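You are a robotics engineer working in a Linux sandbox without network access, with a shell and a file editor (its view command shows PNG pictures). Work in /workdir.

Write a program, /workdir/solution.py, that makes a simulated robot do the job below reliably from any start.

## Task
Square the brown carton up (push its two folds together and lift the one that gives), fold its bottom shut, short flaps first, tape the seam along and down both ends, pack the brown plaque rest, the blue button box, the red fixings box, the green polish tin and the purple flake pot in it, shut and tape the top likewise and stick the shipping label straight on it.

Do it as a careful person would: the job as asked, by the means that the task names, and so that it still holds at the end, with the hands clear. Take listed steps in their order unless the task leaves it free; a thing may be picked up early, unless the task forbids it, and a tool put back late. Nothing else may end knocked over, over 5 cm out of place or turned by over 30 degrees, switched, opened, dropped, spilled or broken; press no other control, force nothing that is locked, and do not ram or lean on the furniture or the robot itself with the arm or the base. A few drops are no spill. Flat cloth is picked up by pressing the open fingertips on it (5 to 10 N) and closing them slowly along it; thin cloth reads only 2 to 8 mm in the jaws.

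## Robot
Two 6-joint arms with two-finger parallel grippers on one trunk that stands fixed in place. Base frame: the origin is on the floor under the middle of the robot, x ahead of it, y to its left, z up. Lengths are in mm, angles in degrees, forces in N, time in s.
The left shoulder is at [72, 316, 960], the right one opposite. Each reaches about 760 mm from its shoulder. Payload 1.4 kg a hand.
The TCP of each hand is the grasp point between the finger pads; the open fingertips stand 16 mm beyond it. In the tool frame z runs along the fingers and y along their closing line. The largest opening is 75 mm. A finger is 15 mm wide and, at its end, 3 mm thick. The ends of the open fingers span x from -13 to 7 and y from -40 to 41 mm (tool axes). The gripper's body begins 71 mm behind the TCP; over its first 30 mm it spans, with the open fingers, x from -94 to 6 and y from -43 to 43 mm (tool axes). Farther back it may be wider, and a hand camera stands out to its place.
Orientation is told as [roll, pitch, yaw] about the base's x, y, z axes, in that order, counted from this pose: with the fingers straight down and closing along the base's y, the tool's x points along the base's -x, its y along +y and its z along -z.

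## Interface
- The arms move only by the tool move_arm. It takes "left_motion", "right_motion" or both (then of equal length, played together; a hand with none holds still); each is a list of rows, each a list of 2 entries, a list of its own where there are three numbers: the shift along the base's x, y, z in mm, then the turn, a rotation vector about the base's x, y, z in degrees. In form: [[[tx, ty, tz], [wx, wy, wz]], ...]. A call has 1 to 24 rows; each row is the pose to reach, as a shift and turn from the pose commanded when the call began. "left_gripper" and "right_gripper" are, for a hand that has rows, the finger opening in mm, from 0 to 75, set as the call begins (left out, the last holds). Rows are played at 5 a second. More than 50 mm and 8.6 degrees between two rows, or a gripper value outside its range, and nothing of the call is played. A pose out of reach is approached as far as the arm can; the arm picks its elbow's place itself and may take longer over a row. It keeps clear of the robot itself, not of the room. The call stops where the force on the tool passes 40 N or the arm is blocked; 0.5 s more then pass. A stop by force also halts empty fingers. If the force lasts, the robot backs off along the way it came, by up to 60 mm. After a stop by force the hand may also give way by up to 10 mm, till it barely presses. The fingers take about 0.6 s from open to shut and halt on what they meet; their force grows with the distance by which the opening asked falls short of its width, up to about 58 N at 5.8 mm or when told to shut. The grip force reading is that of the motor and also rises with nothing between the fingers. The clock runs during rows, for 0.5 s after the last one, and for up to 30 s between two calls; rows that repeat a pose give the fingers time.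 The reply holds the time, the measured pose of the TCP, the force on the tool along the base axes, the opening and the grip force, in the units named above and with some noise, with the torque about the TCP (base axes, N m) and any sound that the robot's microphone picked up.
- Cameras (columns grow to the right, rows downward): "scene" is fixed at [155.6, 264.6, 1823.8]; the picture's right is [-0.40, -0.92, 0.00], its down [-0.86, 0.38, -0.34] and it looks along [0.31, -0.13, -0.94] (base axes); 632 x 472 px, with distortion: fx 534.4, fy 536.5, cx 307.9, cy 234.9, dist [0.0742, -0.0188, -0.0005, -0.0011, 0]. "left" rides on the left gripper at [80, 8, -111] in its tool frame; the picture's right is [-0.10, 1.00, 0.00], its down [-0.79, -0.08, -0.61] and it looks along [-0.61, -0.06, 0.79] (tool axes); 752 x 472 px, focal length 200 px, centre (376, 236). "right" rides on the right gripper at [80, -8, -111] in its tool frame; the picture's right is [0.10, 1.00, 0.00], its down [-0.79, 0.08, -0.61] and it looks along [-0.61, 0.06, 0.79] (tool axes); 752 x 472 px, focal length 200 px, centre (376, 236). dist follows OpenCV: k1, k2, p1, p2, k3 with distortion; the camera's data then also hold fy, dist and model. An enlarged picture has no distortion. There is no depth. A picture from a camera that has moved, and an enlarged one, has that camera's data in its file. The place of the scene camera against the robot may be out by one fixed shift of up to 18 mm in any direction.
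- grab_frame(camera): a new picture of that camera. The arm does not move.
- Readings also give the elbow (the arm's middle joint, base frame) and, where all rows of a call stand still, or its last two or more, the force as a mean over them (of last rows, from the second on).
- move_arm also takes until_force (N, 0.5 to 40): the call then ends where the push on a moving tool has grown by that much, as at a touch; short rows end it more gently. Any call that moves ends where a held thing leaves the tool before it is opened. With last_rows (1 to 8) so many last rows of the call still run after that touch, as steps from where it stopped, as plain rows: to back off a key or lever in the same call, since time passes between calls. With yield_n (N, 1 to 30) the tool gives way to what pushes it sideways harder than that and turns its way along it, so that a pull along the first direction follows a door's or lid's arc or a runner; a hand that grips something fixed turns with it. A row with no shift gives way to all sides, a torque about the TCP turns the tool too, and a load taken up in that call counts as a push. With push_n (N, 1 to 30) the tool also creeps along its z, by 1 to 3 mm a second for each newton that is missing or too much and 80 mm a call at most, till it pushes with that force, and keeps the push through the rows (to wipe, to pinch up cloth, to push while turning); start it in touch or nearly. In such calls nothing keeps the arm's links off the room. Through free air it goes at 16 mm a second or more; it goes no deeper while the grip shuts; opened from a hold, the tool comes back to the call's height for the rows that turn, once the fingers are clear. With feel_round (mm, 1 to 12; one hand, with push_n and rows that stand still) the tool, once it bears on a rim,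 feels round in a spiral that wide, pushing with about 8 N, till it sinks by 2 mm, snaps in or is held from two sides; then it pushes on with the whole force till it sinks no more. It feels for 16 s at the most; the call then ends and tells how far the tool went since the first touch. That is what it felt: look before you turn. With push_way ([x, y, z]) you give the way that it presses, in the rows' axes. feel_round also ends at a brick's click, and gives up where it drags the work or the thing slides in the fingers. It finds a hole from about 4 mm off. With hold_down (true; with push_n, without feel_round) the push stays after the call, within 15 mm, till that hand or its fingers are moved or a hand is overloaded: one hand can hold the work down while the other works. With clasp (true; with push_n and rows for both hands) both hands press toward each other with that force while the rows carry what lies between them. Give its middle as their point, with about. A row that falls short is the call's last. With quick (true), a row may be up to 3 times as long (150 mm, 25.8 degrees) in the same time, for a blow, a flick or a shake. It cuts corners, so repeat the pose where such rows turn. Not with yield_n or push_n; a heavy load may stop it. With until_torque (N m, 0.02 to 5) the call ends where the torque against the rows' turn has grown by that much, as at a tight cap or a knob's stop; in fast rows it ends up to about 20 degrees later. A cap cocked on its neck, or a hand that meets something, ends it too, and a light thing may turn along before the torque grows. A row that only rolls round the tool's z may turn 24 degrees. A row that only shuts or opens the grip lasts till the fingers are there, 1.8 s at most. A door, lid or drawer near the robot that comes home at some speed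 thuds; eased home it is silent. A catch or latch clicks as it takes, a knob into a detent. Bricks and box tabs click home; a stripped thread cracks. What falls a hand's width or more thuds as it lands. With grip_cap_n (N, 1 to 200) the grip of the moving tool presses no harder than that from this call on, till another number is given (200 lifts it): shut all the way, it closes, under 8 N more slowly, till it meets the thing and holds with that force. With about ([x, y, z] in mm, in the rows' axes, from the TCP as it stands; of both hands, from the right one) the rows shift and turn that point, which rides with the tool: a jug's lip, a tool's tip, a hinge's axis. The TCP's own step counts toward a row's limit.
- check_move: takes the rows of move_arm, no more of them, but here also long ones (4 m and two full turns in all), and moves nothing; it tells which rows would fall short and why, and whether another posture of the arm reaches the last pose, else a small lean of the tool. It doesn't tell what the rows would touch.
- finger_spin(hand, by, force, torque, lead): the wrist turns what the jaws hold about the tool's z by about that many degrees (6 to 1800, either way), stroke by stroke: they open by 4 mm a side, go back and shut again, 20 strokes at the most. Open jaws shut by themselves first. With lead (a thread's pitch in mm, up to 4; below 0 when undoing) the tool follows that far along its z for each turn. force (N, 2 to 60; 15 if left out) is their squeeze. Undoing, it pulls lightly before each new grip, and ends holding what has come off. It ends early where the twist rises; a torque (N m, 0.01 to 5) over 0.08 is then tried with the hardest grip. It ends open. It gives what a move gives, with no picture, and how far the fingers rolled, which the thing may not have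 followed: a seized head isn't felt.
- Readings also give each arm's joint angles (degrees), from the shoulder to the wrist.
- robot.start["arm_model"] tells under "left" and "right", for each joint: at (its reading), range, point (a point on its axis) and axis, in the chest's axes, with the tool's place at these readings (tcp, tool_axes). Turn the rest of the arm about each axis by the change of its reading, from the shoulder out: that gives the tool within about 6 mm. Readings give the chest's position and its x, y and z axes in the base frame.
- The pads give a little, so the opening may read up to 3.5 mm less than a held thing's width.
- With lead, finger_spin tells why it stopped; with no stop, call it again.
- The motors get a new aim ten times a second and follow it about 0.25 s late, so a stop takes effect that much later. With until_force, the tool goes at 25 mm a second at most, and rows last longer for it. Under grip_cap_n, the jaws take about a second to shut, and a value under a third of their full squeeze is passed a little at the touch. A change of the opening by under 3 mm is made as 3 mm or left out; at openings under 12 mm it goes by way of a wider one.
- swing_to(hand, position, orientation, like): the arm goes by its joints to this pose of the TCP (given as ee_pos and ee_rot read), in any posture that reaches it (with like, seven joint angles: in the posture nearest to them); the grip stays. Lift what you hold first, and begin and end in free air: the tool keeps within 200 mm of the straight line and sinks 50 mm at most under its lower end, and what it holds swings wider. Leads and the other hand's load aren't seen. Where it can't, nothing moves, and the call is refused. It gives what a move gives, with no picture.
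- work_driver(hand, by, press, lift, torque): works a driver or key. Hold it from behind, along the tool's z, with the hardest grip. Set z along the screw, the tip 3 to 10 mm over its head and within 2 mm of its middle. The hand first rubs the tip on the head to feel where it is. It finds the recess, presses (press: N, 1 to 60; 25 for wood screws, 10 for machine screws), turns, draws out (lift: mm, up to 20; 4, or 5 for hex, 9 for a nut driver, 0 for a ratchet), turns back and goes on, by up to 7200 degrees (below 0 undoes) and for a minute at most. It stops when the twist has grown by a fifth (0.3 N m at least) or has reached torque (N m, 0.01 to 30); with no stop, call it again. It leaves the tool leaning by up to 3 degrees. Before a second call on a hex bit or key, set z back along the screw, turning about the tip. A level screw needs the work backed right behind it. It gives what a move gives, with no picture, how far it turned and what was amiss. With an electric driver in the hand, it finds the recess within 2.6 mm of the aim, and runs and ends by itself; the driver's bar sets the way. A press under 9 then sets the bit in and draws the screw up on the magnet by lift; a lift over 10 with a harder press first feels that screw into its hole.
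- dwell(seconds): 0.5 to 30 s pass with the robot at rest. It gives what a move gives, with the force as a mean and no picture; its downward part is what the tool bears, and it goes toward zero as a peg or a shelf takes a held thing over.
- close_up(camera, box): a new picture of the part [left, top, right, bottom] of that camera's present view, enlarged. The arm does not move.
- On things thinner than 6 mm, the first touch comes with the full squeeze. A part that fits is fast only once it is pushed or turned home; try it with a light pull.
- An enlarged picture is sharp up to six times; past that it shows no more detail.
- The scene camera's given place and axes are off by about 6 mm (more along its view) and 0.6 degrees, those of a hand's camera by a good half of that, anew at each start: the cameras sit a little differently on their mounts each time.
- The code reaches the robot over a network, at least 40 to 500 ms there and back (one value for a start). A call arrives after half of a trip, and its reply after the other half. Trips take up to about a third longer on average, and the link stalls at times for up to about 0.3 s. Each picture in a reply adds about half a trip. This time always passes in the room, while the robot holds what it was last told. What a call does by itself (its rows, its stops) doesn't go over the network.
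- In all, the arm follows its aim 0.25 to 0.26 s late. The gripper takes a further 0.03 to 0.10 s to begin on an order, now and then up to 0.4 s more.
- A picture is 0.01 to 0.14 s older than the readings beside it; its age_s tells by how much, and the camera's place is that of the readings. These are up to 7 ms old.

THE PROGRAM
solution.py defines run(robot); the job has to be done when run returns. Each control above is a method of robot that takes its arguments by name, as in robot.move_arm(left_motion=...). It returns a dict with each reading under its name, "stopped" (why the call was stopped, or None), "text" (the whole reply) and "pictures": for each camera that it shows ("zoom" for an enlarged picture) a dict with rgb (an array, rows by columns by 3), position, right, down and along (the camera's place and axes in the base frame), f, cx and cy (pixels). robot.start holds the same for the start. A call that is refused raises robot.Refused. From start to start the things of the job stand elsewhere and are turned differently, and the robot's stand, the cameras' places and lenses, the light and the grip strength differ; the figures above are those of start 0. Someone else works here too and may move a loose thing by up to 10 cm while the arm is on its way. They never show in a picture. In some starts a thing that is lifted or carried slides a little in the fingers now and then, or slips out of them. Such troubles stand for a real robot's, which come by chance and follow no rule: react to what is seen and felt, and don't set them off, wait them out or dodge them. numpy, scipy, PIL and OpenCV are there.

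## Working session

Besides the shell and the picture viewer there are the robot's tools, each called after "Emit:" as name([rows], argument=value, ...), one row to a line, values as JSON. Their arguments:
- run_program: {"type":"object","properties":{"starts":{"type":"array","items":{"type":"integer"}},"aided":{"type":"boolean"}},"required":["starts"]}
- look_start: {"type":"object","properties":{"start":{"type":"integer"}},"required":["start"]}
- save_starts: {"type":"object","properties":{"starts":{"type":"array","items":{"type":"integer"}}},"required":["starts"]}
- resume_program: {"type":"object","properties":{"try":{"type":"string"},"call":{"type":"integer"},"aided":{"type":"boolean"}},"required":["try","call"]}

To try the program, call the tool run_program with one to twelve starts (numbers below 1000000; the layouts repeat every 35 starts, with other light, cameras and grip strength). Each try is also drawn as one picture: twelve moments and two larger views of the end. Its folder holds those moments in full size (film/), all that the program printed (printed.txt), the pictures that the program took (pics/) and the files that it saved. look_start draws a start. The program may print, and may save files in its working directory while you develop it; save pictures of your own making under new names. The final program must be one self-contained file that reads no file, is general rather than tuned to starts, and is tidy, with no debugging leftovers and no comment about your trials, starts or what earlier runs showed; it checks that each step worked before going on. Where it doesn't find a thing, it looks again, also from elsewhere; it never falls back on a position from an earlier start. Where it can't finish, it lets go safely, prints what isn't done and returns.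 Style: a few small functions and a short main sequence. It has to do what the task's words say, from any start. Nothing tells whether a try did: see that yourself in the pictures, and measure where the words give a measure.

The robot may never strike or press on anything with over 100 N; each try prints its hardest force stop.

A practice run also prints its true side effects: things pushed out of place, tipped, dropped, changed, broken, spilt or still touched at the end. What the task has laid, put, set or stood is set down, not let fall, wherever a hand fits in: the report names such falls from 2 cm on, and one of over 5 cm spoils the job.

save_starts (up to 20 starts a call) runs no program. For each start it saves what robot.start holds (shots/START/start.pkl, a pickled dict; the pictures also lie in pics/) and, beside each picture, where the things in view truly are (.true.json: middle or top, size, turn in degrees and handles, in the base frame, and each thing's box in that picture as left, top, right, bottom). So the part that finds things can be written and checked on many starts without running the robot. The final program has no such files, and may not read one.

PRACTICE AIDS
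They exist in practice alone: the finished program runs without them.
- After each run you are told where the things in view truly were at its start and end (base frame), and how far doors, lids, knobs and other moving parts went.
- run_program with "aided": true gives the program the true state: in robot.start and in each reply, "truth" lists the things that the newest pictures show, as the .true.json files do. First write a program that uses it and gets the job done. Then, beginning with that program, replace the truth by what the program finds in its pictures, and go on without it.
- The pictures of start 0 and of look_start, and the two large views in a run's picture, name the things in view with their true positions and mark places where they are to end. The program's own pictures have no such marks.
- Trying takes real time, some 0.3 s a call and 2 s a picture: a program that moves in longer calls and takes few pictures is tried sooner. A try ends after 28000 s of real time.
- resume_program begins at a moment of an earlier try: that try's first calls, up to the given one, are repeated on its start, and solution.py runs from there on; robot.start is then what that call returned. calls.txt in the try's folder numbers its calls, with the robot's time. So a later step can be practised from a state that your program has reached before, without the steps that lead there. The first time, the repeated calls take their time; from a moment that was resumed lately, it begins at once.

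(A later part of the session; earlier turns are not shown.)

```bash
cd /workdir/dev; cat src/5_pack* src/9_main*; cat harness.py; cat mk.py; cat ed.py
```

```text
# ---------------------------------------------------------------- packing

PAD, GRIP_HEIGHT = 8 * Z, 15
SPREAD = {angle: standing(UPRIGHT, (angle, 0)) for angle in (-35, -40)}
# Each thing's place in the carton, with the tilt and lean at which the hand fits in there.
BERTHS = dict(zip(ITEMS, [(40, 30, 0, 12), (-24, 55, -7, 0), (38, -76, 38, 8), (-24, -80, 40, 0), (-24, -24, 12, 0)]))


def spread_flaps(rig, bench):
    """Bends the short flaps outward to let a hand in."""
    def flap(hand, angle, up=0):
        point = (0, SIDE[hand] * (LENGTH / 2 - 4 + 55 * sin(angle)), UPRIGHT + DEPTH + 55 * cos(angle) + up)
        return bench.carton.aim(point, finger(hand, 10))

    for _ in range(3):
        with rig.backing_off():
            rig.both(flap, [(-45, 80), (-45,)], grip=0)
            rig.both(flap, [(0,), (30,), (60,), (90,)], step=20, rest=10)
            rig.both(flap, [(30, 10), (30, 90)])
        if see_carton(rig, bench, {0: standing(UPRIGHT), **SPREAD}) < 0:
            return
    raise Failed("the short flaps do not stay spread")


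def from_shoulder(place):
    """The place's distance and direction from the left arm's foot."""
    return np.hypot(place.x - 60, place.y - 300), np.degrees(np.arctan2(place.y - 300, place.x - 60))


def lies_in(place, area, length, width):
    x, y, _ = (place.at() - area.at()) @ area.axes
    return abs(x) < length / 2 and abs(y) < width / 2


def floor_under(bench, item, place):
    return BOARD * lies_in(place, bench.order, 200 + item.width, 320 + item.width)


def grasp_for(rig, bench, item, place):
    """A grasp within reach and clear of the carton, tilted as nearly as may be as for packing: tilt and aim."""
    yaws = place.yaw + vec(0, 180) if item.outline is rectangle else from_shoulder(place)[1] + vec(0, -30, 30, -60, -90)
    bulges = vec((-95, 45, -60), (-95, -45, -60), (100, 20, -130), (100, -10, -130)) - PAD
    height = floor_under(bench, item, place) + GRIP_HEIGHT
    for tilt in sorted(range(-6, 52, 3), key=lambda tilt: abs(tilt - BERTHS[item][2])):
        for lean in (0, 7, -7):
            for yaw in yaws:
                aim = Aim(place.at(z=height + abs(lean) / 3), pointing(yaw, tilt, lean), at=PAD)
                if rig.room("left", aim) > 1 and (aim.point + bulges @ aim.axes.T)[:, 1].min() > bench.carton.y + 185:
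                    return tilt, aim


def draw_nearer(rig, item, place):
    """Hooks a fingertip over the far edge of the thing, near one end, and rakes it toward the arm."""
    def hook(back, up, force=ZERO):
        lean = np.interp(distance + beyond - back, (600, 700, 745), (28, 48, 66))
        return hitch.aim((beyond - back, 0, BOARD + item.height + up), pointing(90, 0, -lean), force)

    hitch = min((place.moved(end * .25 * item.length) for end in (1, -1)), key=from_shoulder)
    distance, direction = from_shoulder(hitch)
    hitch, way = hitch._replace(yaw=direction), np.interp(distance, (520, 700), (60, 130))
    beyond = 11 + next(x for x in range(item.length) if not lies_in(hitch.moved(x), place, item.length, item.width))
    rig.move([hook(30, 120), hook(0, 20)], grip=0)
    rig.move([hook(0, -4, -Z), hook(10, -4, vec(-2, 0, -2)), hook(way, -6, vec(-2, 0, -2)), hook(way, 10)], step=8)
    rig.move([hook(way, 100)])
    return Place(*(place.at() - way * hitch.axes[:, 0])[:2], place.yaw)


def above_item(place):
    distance, direction = from_shoulder(place)
    return Aim(place.at(z=30), pointing(direction, np.interp(distance, (300, 720), (0, 50))), at=vec(20, 0, 200))


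def take_item(rig, bench, item):
    """Grips the thing and gives the hand's tilt."""
    def shape_at(place):
        return item.shape(floor_under(bench, item, place))

    for _ in range(8):
        bench.items[item] = home_in(rig, "left", min(item.width + 24, 75), item.name, shape_at, above_item, bench.items[item],
                                    twist=item.twist, clutter=corners_of(SPREAD, bench.carton))
        grasp = grasp_for(rig, bench, item, bench.items[item])
        if not grasp:
            bench.items[item] = draw_nearer(rig, item, bench.items[item])
            continue
        tilt, aim = grasp
        rig.move([aim.shifted(190 * Z), aim.shifted(60 * Z)])
        rig.move([aim], step=9, rest=1)
        if rig.take("left", Load(aim, item.width), 15):
            return tilt
        rig.grip("left", 75)
        rig.move(rig.shifted("left", 190 * Z))
    raise Failed(f"the {item.name} cannot be gripped")


def put_item(rig, carton, item, taken_at):
    """Lowers the thing to its berth. Taken at another tilt, it lands on one end and swivels flat in the fingers."""
    def inside(up, slant=0, share=1):
        shift = item.length / 2 * vec(0, np.sign(slant) * (cos(slant) - 1), sin(abs(slant)))
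        return carton.aim(vec(share * x, y, 2 * CARD + GRIP_HEIGHT + up) + shift, pointing(-90, tilt, lean), at=PAD)

    x, y, tilt, lean = BERTHS[item]
    rig.move(rig.shifted("left", 30 * Z, 210 * Z))
    rig.swing(left=inside(215, taken_at - tilt, .5))
    rig.move([inside(110, 0, .5), inside(25, taken_at - tilt)], step=30)
    rig.move([inside(0, share * (taken_at - tilt)) for share in (1, .5, 0)], step=8, rest=1)
    rig.grip("left", item.width + 9)
    rig.move([inside(45), inside(110, 0, .5), inside(225, 0, .5)], step=30)


def pack_item(rig, bench, item):
    tilt = 0
    for _ in range(5):
        with rig.backing_off():
            if not rig.holds("left"):
                tilt = take_item(rig, bench, item)
            try:
                put_item(rig, bench.carton, item, tilt)
            finally:
                bench.items[item] = Place(*rig.where("left")[:2], bench.items[item].yaw)
        see_carton(rig, bench, SPREAD)
        if not rig.holds("left") and lies_in(bench.items[item], bench.carton, WIDTH, LENGTH):
            return
    raise Failed(f"the {item.name} cannot be packed")


def pack(rig, bench):
    bring(rig, bench, UPRIGHT, standing(UPRIGHT), bench.packing)
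    spread_flaps(rig, bench)
    for item in sorted(ITEMS, key=lambda item: from_shoulder(bench.items[item])):
        pack_item(rig, bench, item)


# ---------------------------------------------------------------- the label

TOP = UPRIGHT + DEPTH + 4


def take_label(rig, bench):
    def at_end(place, x=-70, z=110):
        return place.aim((x, 0, LABEL_HEIGHT + z), pointing(-90, 0, 57))

    shape, place = label_shape(LABEL_HEIGHT), bench.label
    rig.swing(right=at_end(place))
    for height in (4, 0, 8):
        place = home_in(rig, "right", 36, "label", lambda _: shape, at_end, place)
        rig.move(right=[at_end(place, -90, 50), at_end(place, -78, height)], rest=1)
        rig.move(right=[at_end(place, -42, height)], step=10, rest=1)
        rig.grip("right", 0)
        rig.move(right=[at_end(place, x, z) for x, z in ((-41, 15), (-38, 35), (-30, 60), (-40, 100), (-60, 140))], step=6, rest=1)
        if glimpse(rig, {"on the feeder": shape}, place, ["right"], 20, 10)[1].score < .9:
            return
    raise Failed("the label cannot be taken off its feeder")


def stick_label(rig, goal):
    """Lays the hanging label down from its far end, holds it while the fingers leave, and dabs it on."""
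    def hang(x, z):
        return goal.aim((x, 0, TOP + z), pointing(-90, 0, 65))

    def dab(x, z=2, force=6, y=0):
        return goal.aim((x, y, TOP + z), finger("left", 50), -force * Z)

    rig.move([dab(40, 60, 0, 110)], rig.shifted("right", 30 * Z) + [hang(-35, 150), hang(-35, 90)], rest=1)
    rig.move(right=[hang(-33, 65), hang(-33, 45), hang(-37, 25), hang(-41, 10)], step=6)
    rig.move([dab(20, 30, 0), dab(20)], step=15, rest=2)
    rig.move(right=[hang(-41, 14)], grip=12, rest=3)
    rig.move(right=[hang(-75, 20)], step=6)
    rig.move(right=[hang(-120, 60)])
    for last, x in ((20, -5), (-5, -28), (-28, -48), (-48, 45)):
        rig.move([dab(last, 22, 0), dab(x, 22, 0), dab(x)], step=15, rest=1)
    rig.move([dab(45, 25, 0), dab(40, 60, 0, 110)])


def label(rig, bench):
    take_label(rig, bench)
    bench.carton = locate(rig, "carton", {"taped": taped(UPRIGHT)}, bench.carton, ["scene", "left"])[1]
    goal = bench.carton.moved(38, 0, 90)
    with rig.backing_off():
        stick_label(rig, goal)
    stand_back(rig, bench.spot.y)
    if not locate(rig, "label", {"stuck on": label_shape(TOP)}, goal, reach=30)[1].near(goal, 25, 8):
        raise Failed("the label does not lie straight on the carton")


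# ---------------------------------------------------------------- the job

STEPS = [("square the carton up", square_up), ("stand it bottom up", stand_bottom_up), ("shut and tape its bottom", shut_bottom),
         ("stand it upright", stand_upright), ("pack it", pack), ("shut and tape its top", shut_top), ("label it", label)]


def let_go(rig):
    with suppress(Failed):
        rig.draw_back()
    for hand in SIDE:
        with suppress(Failed):
            rig.put_back(hand)
    with suppress(Failed):
        stand_back(rig)


def run(robot):
    rig, to_do = Rig(robot), list(STEPS)
    try:
        bench = Bench(rig)
        while to_do:
            to_do[0][1](rig, bench)
            del to_do[0]
        print("The carton is packed, taped and labelled.")
    except Failed as failure:
        print(f"Giving up: {failure}. Not done: {', '.join(name for name, _ in to_do)}.")
        let_go(rig)
import sys,os,pickle,time,traceback,copy
np.set_printoptions(precision=1,suppress=True,linewidth=170)
sys.stdout=open('log.txt','w',buffering=1)
H=dict(n=0,truth={},fresh={},t0=time.time(),seen={})
_call=Rig.call; _look=Rig.look; _best=best_fit; _glimpse=glimpse
def call(s,c,**k):
    H['n']+=1; r=_call(s,c,**k); H['t']=s.reply.get('time',0)
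    notes=[l[:170] for l in r.get('text','').split('\n') if not l.startswith(('left_','right_','time','chest')) and 'joints allow' not in l and 'stops so far' not in l] if c not in('grab_frame','close_up') else []
    if notes: print('  NOTE',H['n'],notes)
    if c in('move_arm','dwell'): print('    .',H['n'],'t%.0f'%H['t'],[f.name+':%d'%f.lineno for f in traceback.extract_stack() if f.name not in('call','play','move','both','swing','grip','wait','roll','take')][-1],*['%s %s e%s F%s w%.0f'%(h[0],s.where(h,s.aim[h].at).round().astype(int),(s.where(h,s.aim[h].at)-s.aim[h].point).round().astype(int),np.round(s.reply[h+'_wrist_force']).astype(int),s.width(h)) for h in SIDE if h+'_motion' in k])
    if r.get('truth') and c in('grab_frame','close_up'): H['fresh']={x['name'].replace('brown carton ','').replace('brown carton','carton'):x for x in r['truth']}; H['truth'].update(H['fresh']); H['seen'].update(H['fresh'])
    if c=='move_arm' and H.get('film'): snap(s)
    if c=='move_arm' and H.get('gun') and 'right' in s.load: print('  GUN',s.look('right').n)
    return r
def cart(T):
    out=''
    for a,b in (('left wall','right wall'),('carton','back wall')):
        if a in T and b in T: out=' true %s'%((vec(*T[a]['centre'])+T[b]['centre'])/2).astype(int)
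    if 'carton' in T: out+=' yaw %d tilt %d'%(T['carton']['yaw'],T['carton']['tilt'])
    return out+' '+' '.join('%s%d'%(''.join(w[0] for w in n.split()[:2]),x['now']) for n,x in sorted(T.items()) if 'now' in x and n not in('left wall','back wall') and (abs(x['now'])>=1 or 'wall' in n))
def snap(rig,cam=None,at=None,r=None):
    f=H.get('film') or (0,(430,0,80),260,'scene',()); c=vec(*(at if at is not None else f[1])); r=r or f[2]
    v=rig.look(cam or f[3],c+r*vec(X,-X,Y,-Y)*(.75,1,0)); T=v.truth
    print('   snap',v.n,cart(T),*['| %s %s y%d t%d'%(n[:10],vec(*x['centre']).astype(int),x.get('yaw',0),x.get('tilt',0)) for n,x in T.items() if any(w in n for w in f[4]) and 'centre' in x]); return v
def film(n,at=(430,0,80),r=260,cam='scene',names=()):
    global MOST_ROWS
    MOST_ROWS=n or 24; H['film']=n and (n,at,r,cam,names)
def look(s,cam,points=None):
    v=_look(s,cam,points); v.n=H['n']; v.truth=H['fresh']; os.makedirs('pk',exist_ok=True)
    d=dict(v.__dict__); d['rgb']=cv2.imencode('.png',d['rgb'])[1]; pickle.dump(d,open('pk/%03d_%s.pkl'%(H['n'],cam),'wb')); return v
def glimpse(rig,*a,**k):
    L=sys._getframe(1).f_locals; H['name']=L.get('name','label'); H['seen']={}; return _glimpse(rig,*a,**k)
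def best_fit(views,shapes,guess,reach,twist):
    t=time.process_time(); R=_best(views,shapes,guess,reach,twist); r=(R[0],*R[1]); T=H['seen']; out=''
    pickle.dump(([v.n for v in views],shapes,tuple(guess),reach,twist,r[0],tuple(r[1]),r[2],H['name']),open('pk/%03d.fit'%H['n'],'wb'))
    if H['name']=='carton' and T: out=cart(T)
    else: out=''.join(' true %s yaw %s tilt %s'%(x.get('centre'),x.get('yaw'),x.get('tilt')) for n,x in T.items() if H['name'] in n and 'feeder' not in n)
    print('SEE',H['n'],'t%.0f'%H['t'],H['name'],r[0],vec(*r[1]),'off',vec(*r[1])-guess,'s%.2f cpu%.0f'%(r[2],time.process_time()-t)+out); return R
Rig.call=call; Rig.look=look
def keep(rig,bench,label):
    H['rb']=rig,bench
    d={k:v for k,v in rig.__dict__.items() if k not in('robot','reply','wide')}; d['aim']={h:tuple(a) for h,a in rig.aim.items()}; d['wide']={c:v.__dict__ for c,v in rig.wide.items()}
    d['load']={h:(tuple(l[0]),)+tuple(l[1:]) for h,l in rig.load.items()}; d['obstacles']=getattr(bench,'obstacles',None); b={k:tuple(v) for k,v in bench.__dict__.items() if isinstance(v,Place)}
    pickle.dump((d,b,[tuple(p) for p in bench.items.values()],{k:v for k,v in rig.reply.items() if k!='pictures'}),open('state_%d.pkl'%H['n'],'wb')); print('==',H['n'],'t%.0f'%H['t'],'real %.0f'%(time.time()-H['t0']),label)
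def resumed(robot,run,n):
    d,b,items,reply=pickle.load(open(f'/workdir/runs/{run}/state_{n}.pkl','rb')); rig=Rig.__new__(Rig); rig.__dict__=d; rig.robot=robot; rig.reply=reply; H['n']=n; H['t']=reply['time']
    rig.aim={h:Aim(*a) for h,a in d['aim'].items()}; rig.load={h:Load(Aim(*l[0]),*l[1:]) for h,l in d['load'].items() if len(l)==4}
    for c,x in list(d['wide'].items()): rig.wide[c]=View.__new__(View); rig.wide[c].__dict__=x
    bench=Bench.__new__(Bench); bench.__dict__={k:Place(*v) for k,v in b.items()}; bench.items={i:Place(*p) for i,p in zip(ITEMS,items)}; bench.obstacles=d.pop('obstacles',None); bench.__dict__.setdefault('packing',bench.spot); H['rb']=rig,bench; return rig,bench
def kept(f):
    def g(rig,bench,*a,**k): keep(rig,bench,f.__name__); return f(rig,bench,*a,**k)
    return g
for _n in 'turn_over bring fold_short_flaps fold_long_flaps take_gun lay_gun_down take_item'.split(): globals()[_n]=kept(globals()[_n])
STEPS=[(a,kept(f)) for a,f in STEPS]
def rest_of(rig,bench,first,last=99):
    for _,f in STEPS[first:last]: f(rig,bench)
_let_go=let_go
def let_go(rig):
    print('EXC failed',['%s:%d'%(f.name,f.lineno) for f in traceback.extract_tb(sys.exc_info()[2])][-7:])
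    if 'rb' in H: keep(*H['rb'],'failed')
    _let_go(rig)
main=run
def run(robot):
    try: main(robot)
    except BaseException as e: print('EXC',repr(e)[:300],['%s:%d'%(f.name,f.lineno) for f in traceback.extract_tb(e.__traceback__)][-7:])
    if 'rb' in H: keep(*H['rb'],'end')

_ho=handle_outline; _it=is_taped
def handle_outline(rig):
    m=_ho(rig); print('  HANDLE',H['n'],m.sum(),'%.2f'%((m^H.get('m',m)).sum()/H.get('m',m).sum()),H['fresh'].get('red tape gun',{}).get('tilt')); H['m']=m; return m
def is_taped(*a): r=_it(*a); print('  TAPED',H['n'],r); return r
def midway(robot,run,state,n):
    rig,bench=resumed(robot,run,state); rig.reply=robot.start; H['n']=n; rig.take_over(); return rig,bench
"""mk.py [harness file]: build solution.py (plus dev/lib.py for offline use)"""
import glob,sys
src=''.join(open(f).read() for f in sorted(glob.glob('/workdir/dev/src/*.py'))).rstrip()+'\n'
open('/workdir/dev/lib.py','w').write(src)
if len(sys.argv)>1: src+='\n\n'+open('/workdir/dev/harness.py').read()+'\n'+(sys.stdin.read() if sys.argv[1]=='-' else '')
open('/workdir/solution.py','w').write(src)
import glob,sys
def ed(*pairs):
    for a,b in zip(pairs[::2],pairs[1::2]):
        fs=[f for f in glob.glob('/workdir/dev/src/*.py') if a in open(f).read()]
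        if len(fs)!=1 or open(fs[0]).read().count(a)!=1: print('NO UNIQUE MATCH',len(fs),a[:70]); continue
        s=open(fs[0]).read(); open(fs[0],'w').write(s.replace(a,b))
def cut(f,a,b,new):
    f=glob.glob('/workdir/dev/src/'+f+'*')[0]; s=open(f).read(); i=s.index(a); j=s.index(b,i) if b else len(s); open(f,'w').write(s[:i]+new+s[j:])
```

```bash
cd /workdir/dev; cat src/1_core.py; cat dry.py
```

```text
"""Erects, tapes, packs and labels a carton with two light arms.

Units are mm, degrees and N. Places are in the base frame, with heights counted from the table top.
"""
from collections import namedtuple
from contextlib import contextmanager, suppress
from functools import cached_property

import cv2
import numpy as np
from scipy.optimize import least_squares
from scipy.sparse import coo_matrix
from scipy.sparse.csgraph import connected_components
from scipy.spatial.transform import Rotation

X, Y, Z = np.eye(3)
ZERO = np.zeros(3)
SIDE = {"left": 1, "right": -1}
CAMERAS = ("scene", *SIDE)
DOWN = np.diag([-1.0, 1.0, -1.0])
TIP, TIP_EDGE = 16 * Z, 16 * Z + 7 * X
MOST_ROWS = 24


class Failed(Exception):
    """A step did not work."""


class Stopped(Failed):
    """An arm ran into something."""


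# ---------------------------------------------------------------- geometry

def vec(*values):
    return np.array(values, float)


def unit(v):
    return v / np.linalg.norm(v, axis=-1, keepdims=True)


def cos(angle):
    return np.cos(np.radians(angle))


def sin(angle):
    return np.sin(np.radians(angle))


def turn(rotation_vector):
    return Rotation.from_rotvec(rotation_vector, degrees=True).as_matrix()


def turn_of(matrix):
    return Rotation.from_matrix(matrix).as_rotvec(degrees=True)


def wrap(angle, period=360):
    return (angle + period / 2) % period - period / 2


class Place(namedtuple("Place", "x y yaw")):
    """Where a thing stands on the table."""

    @property
    def axes(self):
        return turn(self.yaw * Z)

    def at(self, x=0, y=0, z=0):
        return vec(self.x, self.y, 0) + self.axes @ vec(x, y, z)

    def moved(self, x=0, y=0, yaw=0):
        return Place(*self.at(x, y)[:2], self.yaw + yaw)

    def aim(self, point, axes, force=ZERO, at=TIP):
        return Aim(self.at(*point), self.axes @ axes, self.axes @ force, at)

    def near(self, other, distance, angle=180):
        return np.linalg.norm(self.at() - other.at()) <= distance and abs(wrap(self.yaw - other.yaw)) <= angle


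# ---------------------------------------------------------------- arm model

WRIST_TO_TCP = vec(44, 0, 166.3)
SHOULDER, UPPER_ARM, FOREARM, WRIST, ELBOW_BEND = 20, 264, 252.25, 74, 13.765
JOINT_LOW, JOINT_HIGH = vec(-146, -86, 25, -86, 5, -116), vec(171, 116, 173, 86, 175, 116)
JOINT_ROOM = vec(2, 2, 19, 3, 4, 3), vec(2, 2, 2, 3, 4, 3)
JOINT_STIFFNESS = vec(110, 110, 110, 17, 17, 14) * np.radians(1000)


class Aim(namedtuple("Aim", "point axes force at", defaults=(ZERO, TIP))):
    """The tool's point `at` is to be at `point` and to push there with `force`."""

    def shifted(self, shift):
        return self._replace(point=self.point + shift)


Load = namedtuple("Load", "home width weight middle", defaults=(0, ZERO))


def pointing(yaw=0, tilt=0, lean=0):
    """Tool axes: the fingers tilt from straight down toward `yaw`, and lean to the left of that."""
    return turn(yaw * Z) @ turn(lean * X) @ turn(-tilt * Y) @ DOWN


def chain(hand, q):
    """TCP, tool axes, and a point and the direction of each joint's axis."""
    s = SIDE[hand]
    out = vec(cos(q[0]), -s * sin(q[0]), 0)
    across = vec(-out[1], out[0], 0)
    pitch = q[1] + q[2] + q[3]
    links = [vec(60, 300 * s, 960), SHOULDER * out]
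    for length, angle in ((UPPER_ARM, q[1]), (FOREARM, q[1] + q[2] - ELBOW_BEND), (WRIST, pitch), (0, 0)):
        links.append(length * (out * sin(angle) + Z * cos(angle)))
    points = np.cumsum(links, axis=0)
    normal, ahead = out * cos(pitch) - Z * sin(pitch), out * sin(pitch) + Z * cos(pitch)
    z = ahead * sin(q[4]) - s * across * cos(q[4])
    y = across * sin(q[4]) + s * ahead * cos(q[4])
    c, r = cos(q[5]), -s * sin(q[5])
    tool = np.column_stack([c * normal + r * y, c * y - r * normal, z])
    return points[-1] + tool @ WRIST_TO_TCP, tool, points, np.array([-s * Z, across, across, across, -s * normal, -s * z])


def forward(hand, q):
    return chain(hand, q)[:2]


def inverse(hand, tcp, tool):
    s = SIDE[hand]
    wrist = tcp - tool @ WRIST_TO_TCP - vec(60, 300 * s, 960)
    azimuth = np.degrees(np.arctan2(wrist[1], wrist[0]))
    pitch, lean, roll = Rotation.from_matrix(turn(-azimuth * Z) @ tool).as_euler("YXZ", degrees=True)
    pitch = wrap(pitch - 150) + 150
    out, up = np.hypot(*wrist[:2]) - SHOULDER - WRIST * sin(pitch), wrist[2] - WRIST * cos(pitch)
    elbow = (out ** 2 + up ** 2 - UPPER_ARM ** 2 - FOREARM ** 2) / (2 * UPPER_ARM * FOREARM)
    elbow = np.degrees(np.arccos(np.clip(elbow, -1, 1)))
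    lift = np.degrees(np.arctan2(out, up) - np.arctan2(FOREARM * sin(elbow), UPPER_ARM + FOREARM * cos(elbow)))
    elbow += ELBOW_BEND
    return vec(-s * azimuth, lift, elbow, pitch - lift - elbow, 90 - s * lean, -s * roll)


def torques(hand, q, force, at):
    tcp, tool, points, directions = chain(hand, q)
    return (np.cross(tcp + tool @ at - points, force) * directions).sum(1)


def sag(hand, q):
    """Play and bending of the joints under the hand's weight."""
    lever = torques(hand, q, -Z, vec(-44, 0, -130))
    return vec(0, 0, 0, .2, .3, 0) * np.tanh(lever / 15) + vec(0, .3, .2, 0, 0, 0) * lever / 300


# ---------------------------------------------------------------- cameras

class View:
    """A picture with its camera's data."""
    joints, opening = None, 0

    def __init__(self, camera, picture):
        self.camera, self.rgb = camera, np.asarray(picture["rgb"], np.uint8)
        self.focal = vec(picture["f"], picture.get("fy", picture["f"]))
        self.centre = vec(picture["cx"], picture["cy"]) - .5
        self.lens = vec(*picture.get("dist", [0] * 5))
        self.size = vec(*self.rgb.shape[1::-1])
        self.eye = vec(*picture["position"])
        self.axes = Rotation.from_matrix(np.column_stack([picture[k] for k in ("right", "down", "along")])).as_matrix()

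    def pixels(self, points):
        d = (points - self.eye) @ self.axes
        depth = np.maximum(d[..., 2], 1e-3)
        x, y = d[..., 0] / depth, d[..., 1] / depth
        if self.lens.any():
            k1, k2, p1, p2, k3 = self.lens
            r = np.minimum(x * x + y * y, 1.5)
            gain = 1 + r * (k1 + r * (k2 + r * k3))
            x, y = x * gain + 2 * p1 * x * y + p2 * (r + 2 * x * x), y * gain + 2 * p2 * x * y + p1 * (r + 2 * y * y)
        return np.clip(np.stack([x, y], -1) * self.focal + self.centre, -1e4, 1e4).astype(np.float32)

    @cached_property
    def edges(self):
        """Direction (as a doubled angle) and local distinctness of edges."""
        tones = blurred(np.sqrt(np.float32(self.rgb)), 1)
        down, right = np.gradient(tones - .6 * tones.mean(2, keepdims=True), axis=(0, 1))
        energy = (right ** 2 + down ** 2).sum(2)
        field = np.dstack([(right ** 2 - down ** 2).sum(2), 2 * (right * down).sum(2)])
        return field / (blurred(energy, 3) + 4 * np.median(energy) + 1e-4)[..., None]

    def blank(self, points):
        """Greys out the part of the picture that a thing with these corners takes up."""
        self.rgb = cv2.fillConvexPoly(self.rgb.copy(), cv2.convexHull(np.int32(self.pixels(points))), (128, 128, 128))

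    def shows(self, pixels):
        """Which pixels lie in the picture and are not hidden by the camera's own hand."""
        u, v = pixels[..., 0], pixels[..., 1]
        shown = (u >= 1) & (v >= 1) & (u <= self.size[0] - 2) & (v <= self.size[1] - 2)
        if self.camera in SIDE:
            x, y = abs(u - self.centre[0]) / self.focal[0] - self.opening / 290, (v - self.centre[1]) / self.focal[1]
            shown &= (y < -.15) | (x > .17 + .7 * y) | (x < -.02) & (y < .33)
        return shown


def blurred(image, sigma):
    return cv2.GaussianBlur(image, (0, 0), max(sigma, .7))


def sample(image, pixels):
    return cv2.remap(image, pixels, None, cv2.INTER_LINEAR, borderMode=cv2.BORDER_REPLICATE)


# ---------------------------------------------------------------- the robot, with its errors taken out

class Rig:
    def __init__(self, robot):
        self.robot, self.reply, self.heard = robot, robot.start, ""
        self.table = 740 * Z
        self.errors = {"left": np.zeros(12), "right": np.zeros(12), "scene": np.zeros(6)}
        self.load = {}
        self.wide = {camera: View(camera, picture) for camera, picture in robot.start["pictures"].items()}
        self.mount = {}
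        for hand in SIDE:
            tcp, tool = self.read_pose(hand)
            self.mount[hand] = tool.T @ (self.wide[hand].eye - tcp), tool.T @ self.wide[hand].axes
        self.joints, self.sent, self.aim, self.adrift = {}, {}, {}, set()
        self.take_over()

    def call(self, control, **arguments):
        try:
            reply = getattr(self.robot, control)(**arguments)
        except self.robot.Refused as refusal:
            raise Stopped(f"{control} was refused: {refusal}")
        if "left_ee_pos" in reply:
            self.reply = reply
        self.heard += " ".join(line for line in reply.get("text", "").split("\n") if "heard" in line)
        return reply

    def read_pose(self, hand):
        tool = Rotation.from_euler("xyz", self.reply[hand + "_ee_rot"], degrees=True).as_matrix() @ DOWN
        return vec(*self.reply[hand + "_ee_pos"]), tool

    def read_joints(self, hand):
        return np.delete(self.reply[hand + "_joint angles"], 2)

    def width(self, hand):
        return self.reply[hand + "_width"]

    def holds(self, hand):
        return hand in self.load and abs(self.width(hand) - self.load[hand].width) < 7

    def true_pose(self, hand, q):
        tcp, tool = forward(hand, q + self.errors[hand][:6] + sag(hand, q))
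        return tcp - self.table, tool

    def where(self, hand, at=TIP):
        tcp, tool = self.true_pose(hand, self.read_joints(hand))
        return tcp + tool @ at

    def span(self):
        return np.linalg.norm(self.where("left") - self.where("right"))

    def posture(self, hand, q):
        tcp, tool = self.true_pose(hand, q)
        return Aim(tcp + tool @ TIP, tool)

    def take_over(self):
        """Goes on from where the arms are."""
        for hand in SIDE:
            self.joints[hand], self.sent[hand] = self.read_joints(hand), self.read_pose(hand)
            self.aim[hand] = self.posture(hand, self.joints[hand])
            self.adrift.add(hand)

    def room(self, hand, aim):
        """How far the joints stay from their limits at this aim."""
        q = inverse(hand, aim.point + self.table - aim.axes @ aim.at, aim.axes) - self.errors[hand][:6]
        return min((q - JOINT_LOW - JOINT_ROOM[0]).min(), (JOINT_HIGH - JOINT_ROOM[1] - q).min())

    def solve(self, hand, aim):
        """The joint command for an aim. Out of reach, the tool leans and the point is kept."""
        point, offset = aim.point + self.table, self.errors[hand][:6]
        low, high = JOINT_LOW + JOINT_ROOM[0] + offset, JOINT_HIGH - JOINT_ROOM[1] + offset

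        def miss(q):
            tcp, tool = forward(hand, q)
            return np.r_[tcp + tool @ aim.at - point, .3 * turn_of(tool @ aim.axes.T)]

        q = inverse(hand, point - aim.axes @ aim.at, aim.axes)
        if (q < low).any() or (q > high).any():
            q = least_squares(miss, np.clip(q, low + 1, high - 1), bounds=(low, high), ftol=1e-4).x
        torque = torques(hand, q, aim.force, aim.at)
        if self.holds(hand):
            torque += torques(hand, q, self.load[hand].weight * Z, self.load[hand].middle)
        return np.clip(q - offset - sag(hand, q) + torque / JOINT_STIFFNESS, JOINT_LOW, JOINT_HIGH)

    def play(self, paths, grip=None, rest=0, **options):
        """Runs through lists of joint commands, of one length for both hands."""
        rows = {hand: [] for hand in paths}
        for goals in zip(*paths.values()):
            count = 1
            while True:
                leg = {hand: [forward(hand, q) for q in np.linspace(self.joints[hand], goal, count + 1)]
                       for hand, goal in zip(paths, goals)}
                longest = max(stride(a, b, 44, 8) for poses in leg.values() for a, b in zip(poses, poses[1:]))
                if longest <= 1:
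                    break
                count = int(np.ceil(count * longest))
            for hand, goal in zip(paths, goals):
                rows[hand] += leg[hand][1:]
                self.joints[hand] = goal
        rows = {hand: poses + poses[-1:] * rest for hand, poses in rows.items()}
        for first in range(0, max(map(len, rows.values())), MOST_ROWS):
            arguments = dict(options)
            for hand in rows:
                (tcp, tool), part = self.sent[hand], rows[hand][first:first + MOST_ROWS]
                arguments[hand + "_motion"] = [[(p - tcp).tolist(), turn_of(r @ tool.T).tolist()] for p, r in part]
                if grip is not None and first == 0:
                    arguments[hand + "_gripper"] = float(grip)
                self.sent[hand] = part[-1]
            self.check(self.call("move_arm", **arguments))

    def check(self, reply):
        if reply["stopped"] or "out of reach" in reply["text"] and not self.adrift:
            self.take_over()
            raise Stopped(reply["stopped"] or "a pose is out of reach")

    def move(self, left=(), right=(), step=40, **options):
        """Moves along straight lines through each hand's aims, by at most `step` a row."""
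        ways = {hand: way for hand, way in zip(SIDE, (left, right)) if way}
        paths = {hand: [] for hand in ways}
        for i in range(max(map(len, ways.values()))):
            legs = {}
            for hand, way in ways.items():
                old, new = self.aim[hand], way[min(i, len(way) - 1)]
                legs[hand] = old.shifted(old.axes @ (new.at - old.at)), new
                self.aim[hand] = new
            count = max(1, int(np.ceil(max(stride(*leg, step, 7) for leg in legs.values()))))
            for hand, leg in legs.items():
                paths[hand] += [self.solve(hand, between(*leg, (k + 1) / count)) for k in range(count)]
        self.play(paths, **options)

    def both(self, aim, stages, **options):
        """Moves both hands through aim(hand, *stage)."""
        self.move(*([aim(hand, *stage) for stage in stages] for hand in SIDE), **options)

    def swing(self, grip=None, rest=0, **aims):
        """Goes through free air by the joints."""
        self.aim.update(aims)
        self.play({hand: [self.solve(hand, aim)] for hand, aim in aims.items()}, grip, rest)
        for hand in sorted(self.adrift.intersection(aims)):
            self.settle(hand)

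    def grip(self, hand, opening, force=200):
        self.load.pop(hand, None)
        self.move(**{hand: [self.aim[hand]]}, grip=min(opening, 75), grip_cap_n=force, rest=4)

    def take(self, hand, load, force=200):
        """Shuts the fingers and tells whether they hold the load."""
        self.grip(hand, 0, force)
        self.load[hand] = load
        return self.holds(hand)

    def put_back(self, hand):
        """Sets down what the hand holds, along an arc that lays it level if its heavy end has sunk."""
        if self.holds(hand):
            home, width, _, middle = self.load[hand]
            way = [home.shifted(up * Z + share * home.axes @ middle) for up, share in ((200, .7), (110, .55), (60, .2), (25, .05), (2, 0))]
            self.swing(**{hand: way[0]})
            self.move(**{hand: way[1:]}, step=12)
            del self.load[hand]
            self.move(**{hand: [home]}, rest=1)
            self.grip(hand, width + 33)
            self.move(**{hand: [home.shifted(170 * Z)]})

    def wait(self, seconds):
        self.call("dwell", seconds=seconds)

    def shifted(self, hand, *shifts):
        return [self.aim[hand].shifted(shift)._replace(force=ZERO) for shift in shifts]

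    def settle(self, hand):
        """After a stop, makes the commanded pose known again by an absolute move on the spot."""
        self.adrift.remove(hand)
        tcp, tool = self.sent[hand] = forward(hand, self.joints[hand])
        angles = Rotation.from_matrix(tool @ DOWN).as_euler("xyz", degrees=True)
        self.check(self.call("swing_to", hand=hand, position=tcp.tolist(), orientation=angles.tolist(),
                             like=np.insert(self.joints[hand], 2, 0).tolist()))

    @contextmanager
    def backing_off(self):
        """Where an arm is stopped, both hands draw back, so that the step can be tried again."""
        try:
            yield
        except Stopped as stop:
            print(f"Backing off: {stop}")
            self.draw_back()

    def draw_back(self):
        for hand in reversed(SIDE):
            self.aim[hand] = self.posture(hand, self.read_joints(hand))
            back, up = -50 * self.aim[hand].axes[:, 2], max(200 - self.aim[hand].point[2], 100 * self.holds(hand))
            self.move(**{hand: self.shifted(hand, back, back + up * Z)})

    def camera_pose(self, camera, q, errors):
        if camera == "scene":
            return self.wide[camera].eye + errors[:3] - self.table, turn(errors[3:]) @ self.wide[camera].axes
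        tcp, tool = forward(camera, q + errors[:6] + sag(camera, q))
        eye, frame = self.mount[camera]
        return tcp + tool @ (eye + errors[6:9]) - self.table, tool @ turn(errors[9:]) @ frame

    def look(self, camera, points=None):
        """A new picture, enlarged to the part that holds these points."""
        q = self.read_joints(camera) if camera in SIDE else None
        eye, frame = self.camera_pose(camera, q, self.errors[camera])
        if points is None:
            view = View(camera, self.call("grab_frame", camera=camera)["pictures"][camera])
        else:
            wide, d = self.wide[camera], (points - eye) @ frame
            pixels = np.clip(d[:, :2] / np.maximum(d[:, 2:], 1) * wide.focal + wide.centre, 0, wide.size)
            half = wide.size * np.clip((np.ptp(pixels, axis=0) / wide.size).max(), 1 / 6, .98) / 2
            middle = np.clip((pixels.min(0) + pixels.max(0)) / 2, half, wide.size - half)
            box = np.r_[middle - half, middle + half].astype(int).tolist()
            view = View(camera, self.call("close_up", camera=camera, box=box)["pictures"]["zoom"])
        view.eye, view.axes, view.joints, view.opening = eye, frame, q, self.reply.get(camera + "_width", 0)
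        return view


def stride(a, b, distance, angle):
    return max(np.linalg.norm(b[0] - a[0]) / distance, np.linalg.norm(turn_of(b[1] @ a[1].T)) / angle)


def between(a, b, share):
    return Aim(a.point + share * (b.point - a.point), turn(share * turn_of(b.axes @ a.axes.T)) @ a.axes,
               a.force + share * (b.force - a.force), b.at)


"""kinematic dry run over the layouts: worst IK miss and clearance per primitive"""
from off import *
import lay,inspect,collections
def tp(T,n):
    x=T[n]; p=Place(*x['centre'][:2],x['yaw'])
    if n=='brown carton': p=p.moved(85,0,90)
    if n in('packing board','shipping label','label feeder'): p=p.moved(0,0,90)
    return p
def hand_pts(h,q,w):
    p,R,O,A=chain(h,q); s=SIDE[h]
    P=[(x,y*k,z) for k in (1,-1) for x,y,z in ((7,w/2+23,-53),(-25,w/2+7,-13),(-50,w/2+16,-35),(-95,w/2+23,-55),(-94,43,-73),(-94,43,-88),(6,43,-73),(6,43,-88))]+[(87+a,8*s+b,-124+c) for a in(-14,14) for b in(-14,14) for c in(-14,14)]
    P=np.array(P)@R.T+p; n=s*A[4]
    return np.r_[np.c_[P,np.zeros(len(P))],[[*(O[5]+n*k),29] for k in (0,65)],[[*(p+R@vec(-44,0,-115)),28]],[[*O[3],30]]]
def boxd(P,pl,sx,sy,z0,z1):
    d=(P[:,:3]-pl.at(z=(z0+z1)/2))@pl.axes; e=abs(d)-vec(sx,sy,z1-z0)/2
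    return (np.linalg.norm(np.maximum(e,0),axis=1)+np.minimum(e.max(1),0)-P[:,3]).min()
def cyld(P,c,r,z1):
    e=np.c_[np.hypot(*(P[:,:2]-c[:2]).T)-r,P[:,2]-z1]; return (np.linalg.norm(np.maximum(e,0),axis=1)+np.minimum(e.max(1),0)-P[:,3]).min()
class Dry(Rig):
    fake=0
    def call(s,c,**k): return dict(text='',stopped=None)
    def width(s,h): return s.fake
    def where(s,h,at=None): return ZERO
    def span(s): return 400 if s.stage=='prise' else 0
    def solve(s,h,aim):
        q=Rig.solve(s,h,aim); L=s.load; s.load={}; q0=Rig.solve(s,h,aim._replace(force=ZERO)) if aim.force.any() or L else q; s.load=L
        p,R=s.true_pose(h,q0); s.note('lean',-np.linalg.norm(turn_of(R@aim.axes.T))*(aim.force.any() or aim.point[2]<150),h[0]); s.note('miss',-np.linalg.norm(p+R@aim.at-aim.point),h[0]); return q0
    def note(s,k,v,what):
        o=s.res[s.stage].get(k)
        if o is None or v<o[0]: s.res[s.stage][k]=(v,what)
    def play(s,paths,grip=None,rest=0,**k):
        for h,path in paths.items():
            if grip is not None: s.w[h]=grip
            for g in path:
                for q in np.linspace(s.joints[h],g,2+int(abs(g-s.joints[h]).max()/8))[1:]:
                    P=hand_pts(h,q,s.w[h]); P[:,2]-=740
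                    for n,f in s.obs.items():
                        if n not in s.skip: s.note('gap',f(P),h[0]+':'+n[:9])
                s.joints[h]=g
def dry(n,only=None):
    T=lay.truth(n); rig=Dry(types.SimpleNamespace(start=lay.start(n))); rig.res=collections.defaultdict(dict); rig.w={'left':0,'right':0}; rig.skip=set()
    b=Bench.__new__(Bench); b.carton=tp(T,'brown carton') if 'brown carton' in T else Place(450,20,0); b.label=tp(T,'shipping label'); b.board=b.label.moved(45,72); b.gun=b.label.moved(43,157); b.items={i:tp(T,i.name) for i in ITEMS}
    ob=tp(T,'order board') if 'order board' in T else Place(*np.mean([p[:2] for p in b.items.values()],0),b.items[ITEMS[0]].yaw).moved(12,-5)
    b.order=ob; b.plan({11:395,6:359,27:355,8:345}.get(n,min(b.board.x-210,325)),700); only==['plan'] and print(n,vec(*b.flat),'%.0f'%b.ease_of_opening(b.flat),vec(*b.spot)); rig.obs={'table':lambda P:(P[:,2]-P[:,3]).min(),'oboard':lambda P:boxd(P,ob,200,320,0,15),'roll':lambda P:cyld(P,b.gun.at(39,10),55,73),'roller':lambda P:cyld(P,b.gun.at(135,-35),25,73),'handle':lambda P:boxd(P,b.gun.moved(-92,-18),121,21,0,58),
      'feeder':lambda P:boxd(P,b.label.moved(14),142,120,0,91),'plate':lambda P:boxd(P,Place(0,0,0),280,800,100,160)}
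    for i,p in b.items.items(): rig.obs[i.name]=lambda P,i=i,p=p:boxd(P,p,i.length,i.width,0,15+i.height)
    def st(name,f,*a,skip=(),back=True):
        if only and not any(o in name for o in only): return
        rig.stage=name; rig.skip=set(skip); f(rig,*a)
        if back: stand_back(rig,b.spot.y)
    rig.stage='_'; stand_back(rig,b.spot.y)
    def fake(rig,name,shapes,guess,*a,**k): return list(shapes)[-1],guess
    lib.locate=fake
    def dn(rig,item,place,_f=draw_nearer):
        new=_f(rig,item,place); rig.nd=getattr(rig,'nd',{}); rig.nd[item]=rig.nd.get(item,0)+1; rig.note('drag',-rig.nd[item],''); return new
    lib.draw_nearer=dn; lib.handle_outline=lambda r:np.ones(3,bool)
    st('drag',drag_flat,b.carton,b.flat); base=b.flat.moved(0,85); st('prise',prise,base); b.carton=b.spot._replace(x=np.clip(b.spot.x,b.flat.x-40,b.flat.x+40)); st('overbend',overbend,base,18,b.carton,5)
    st('turn1',stand_bottom_up,b)
    for fl,k in ((BOTTOM_UP,'B'),(UPRIGHT,'U')):
        lib.locate=fake; b.carton=b.spot
        st('short'+k,fold_short_flaps,b,fl); st('bring'+k,bring,b,fl,OPEN,b.taping); b.carton=b.taping; st('long'+k,fold_long_flaps,b,fl,back=False); rig.fake=21
        st('gun'+k,take_gun,b,beside(b.carton.moved(yaw=90),fl+105),back=False); st('tape'+k,run_tape,b.carton.moved(yaw=90),fl+105,skip=('roll','roller','handle'),back=False); st('ret'+k,Rig.put_back,'right')
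        if k=='B':
            st('upright',stand_upright,b); b.carton=b.spot=b.packing; st('spread',spread_flaps,b)
            for i in sorted(ITEMS,key=lambda i:np.hypot(b.items[i].x-60,b.items[i].y-300)):
                rig.fake=i.width; del rig.obs[i.name]; rig.obs['carton']=lambda P:min(boxd(P,b.spot,177,247,0,191),boxd(P,b.spot,170,320,150,185)); lib.locate=fake
                st('take '+i.name[:4],take_item,b,i,back=False)
                for j,(x,y,sx,sy,z) in enumerate(((85,0,4,240,191),(-85,0,4,240,191),(0,120,170,4,108),(0,-120,170,4,108))): rig.obs['wall%d'%j]=lambda P,a=(b.spot.moved(x,y),sx,sy,0,z):boxd(P,*a)
                def flapd(P):
                    d=P[:,:3]-b.spot.at(); u=np.c_[abs(d[:,1])-120,d[:,2]-106]; t=np.clip(u@vec(sin(35),cos(35)),0,85); sg=np.where((u@vec(-cos(35),sin(35))<0)&(t>0)&(t<85),-1,1)
                    return (sg*np.linalg.norm(u-t[:,None]*vec(sin(35),cos(35)),axis=1)-P[:,3]+1e3*((abs(d[:,0])>90)|(u[:,0]>60))).min()
                rig.obs['flap']=flapd
                st('put '+i.name[:4],put_item,b.spot,i,30,skip=['carton'])
                for j in ['carton','flap']+['wall%d'%j for j in range(4)]: del rig.obs[j]
    del rig.res['_']
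    return dict(rig.res)
def verbose(n,only):
    mv=Rig.move; sw=Rig.swing
    def rep(s,f):
        s.res[s.stage]={}; f(); r=s.res[s.stage]
        if r['lean'][0]<-4 or r['gap'][0]<10:
            h={'l':'left','r':'right'}[r['lean' if r['lean'][0]<-4 else 'gap'][1][0]]; P=hand_pts(h,s.joints[h],s.w[h]); P[:,2]-=740; o=[f for k,f in s.obs.items() if k[:9]==r['gap'][1][2:]][0]
            print(n,s.stage,h[0],s.aim[h].point.round(),'q',s.joints[h].round(),'lean %d gap %d %s pt%d'%(r['lean'][0],*r['gap'],np.argmin([o(P[i:i+1]) for i in range(len(P))])))
    def move(s,left=(),right=(),**k):
        for i in range(max(len(left),len(right))): rep(s,lambda:mv(s,left[i:i+1],right[i:i+1],**k))
    Dry.move=move; Dry.swing=lambda s,**k:rep(s,lambda:sw(s,**k)); dry(n,only)
if sys.argv[1:] and sys.argv[1].isdigit(): verbose(int(sys.argv[1]),sys.argv[2:])
elif __name__=='__main__':
    from multiprocessing import Pool
    R=Pool(2).starmap(dry,[(n,sys.argv[1:]) for n in range(35)])
    for st in R[0]:
        out='%-10s'%st
        for k,lim in (('gap',12),('lean',-3),('miss',-2),('drag',0)):
            L=sorted((r[st][k][0],n,r[st][k][1]) for n,r in enumerate(R) if k in r[st] and r[st][k][0]<lim)
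            if L: out+=' | %s(%d): '%(k,len(L))+' '.join('%d#%d%s'%x for x in L[:4])
        print(out)
```

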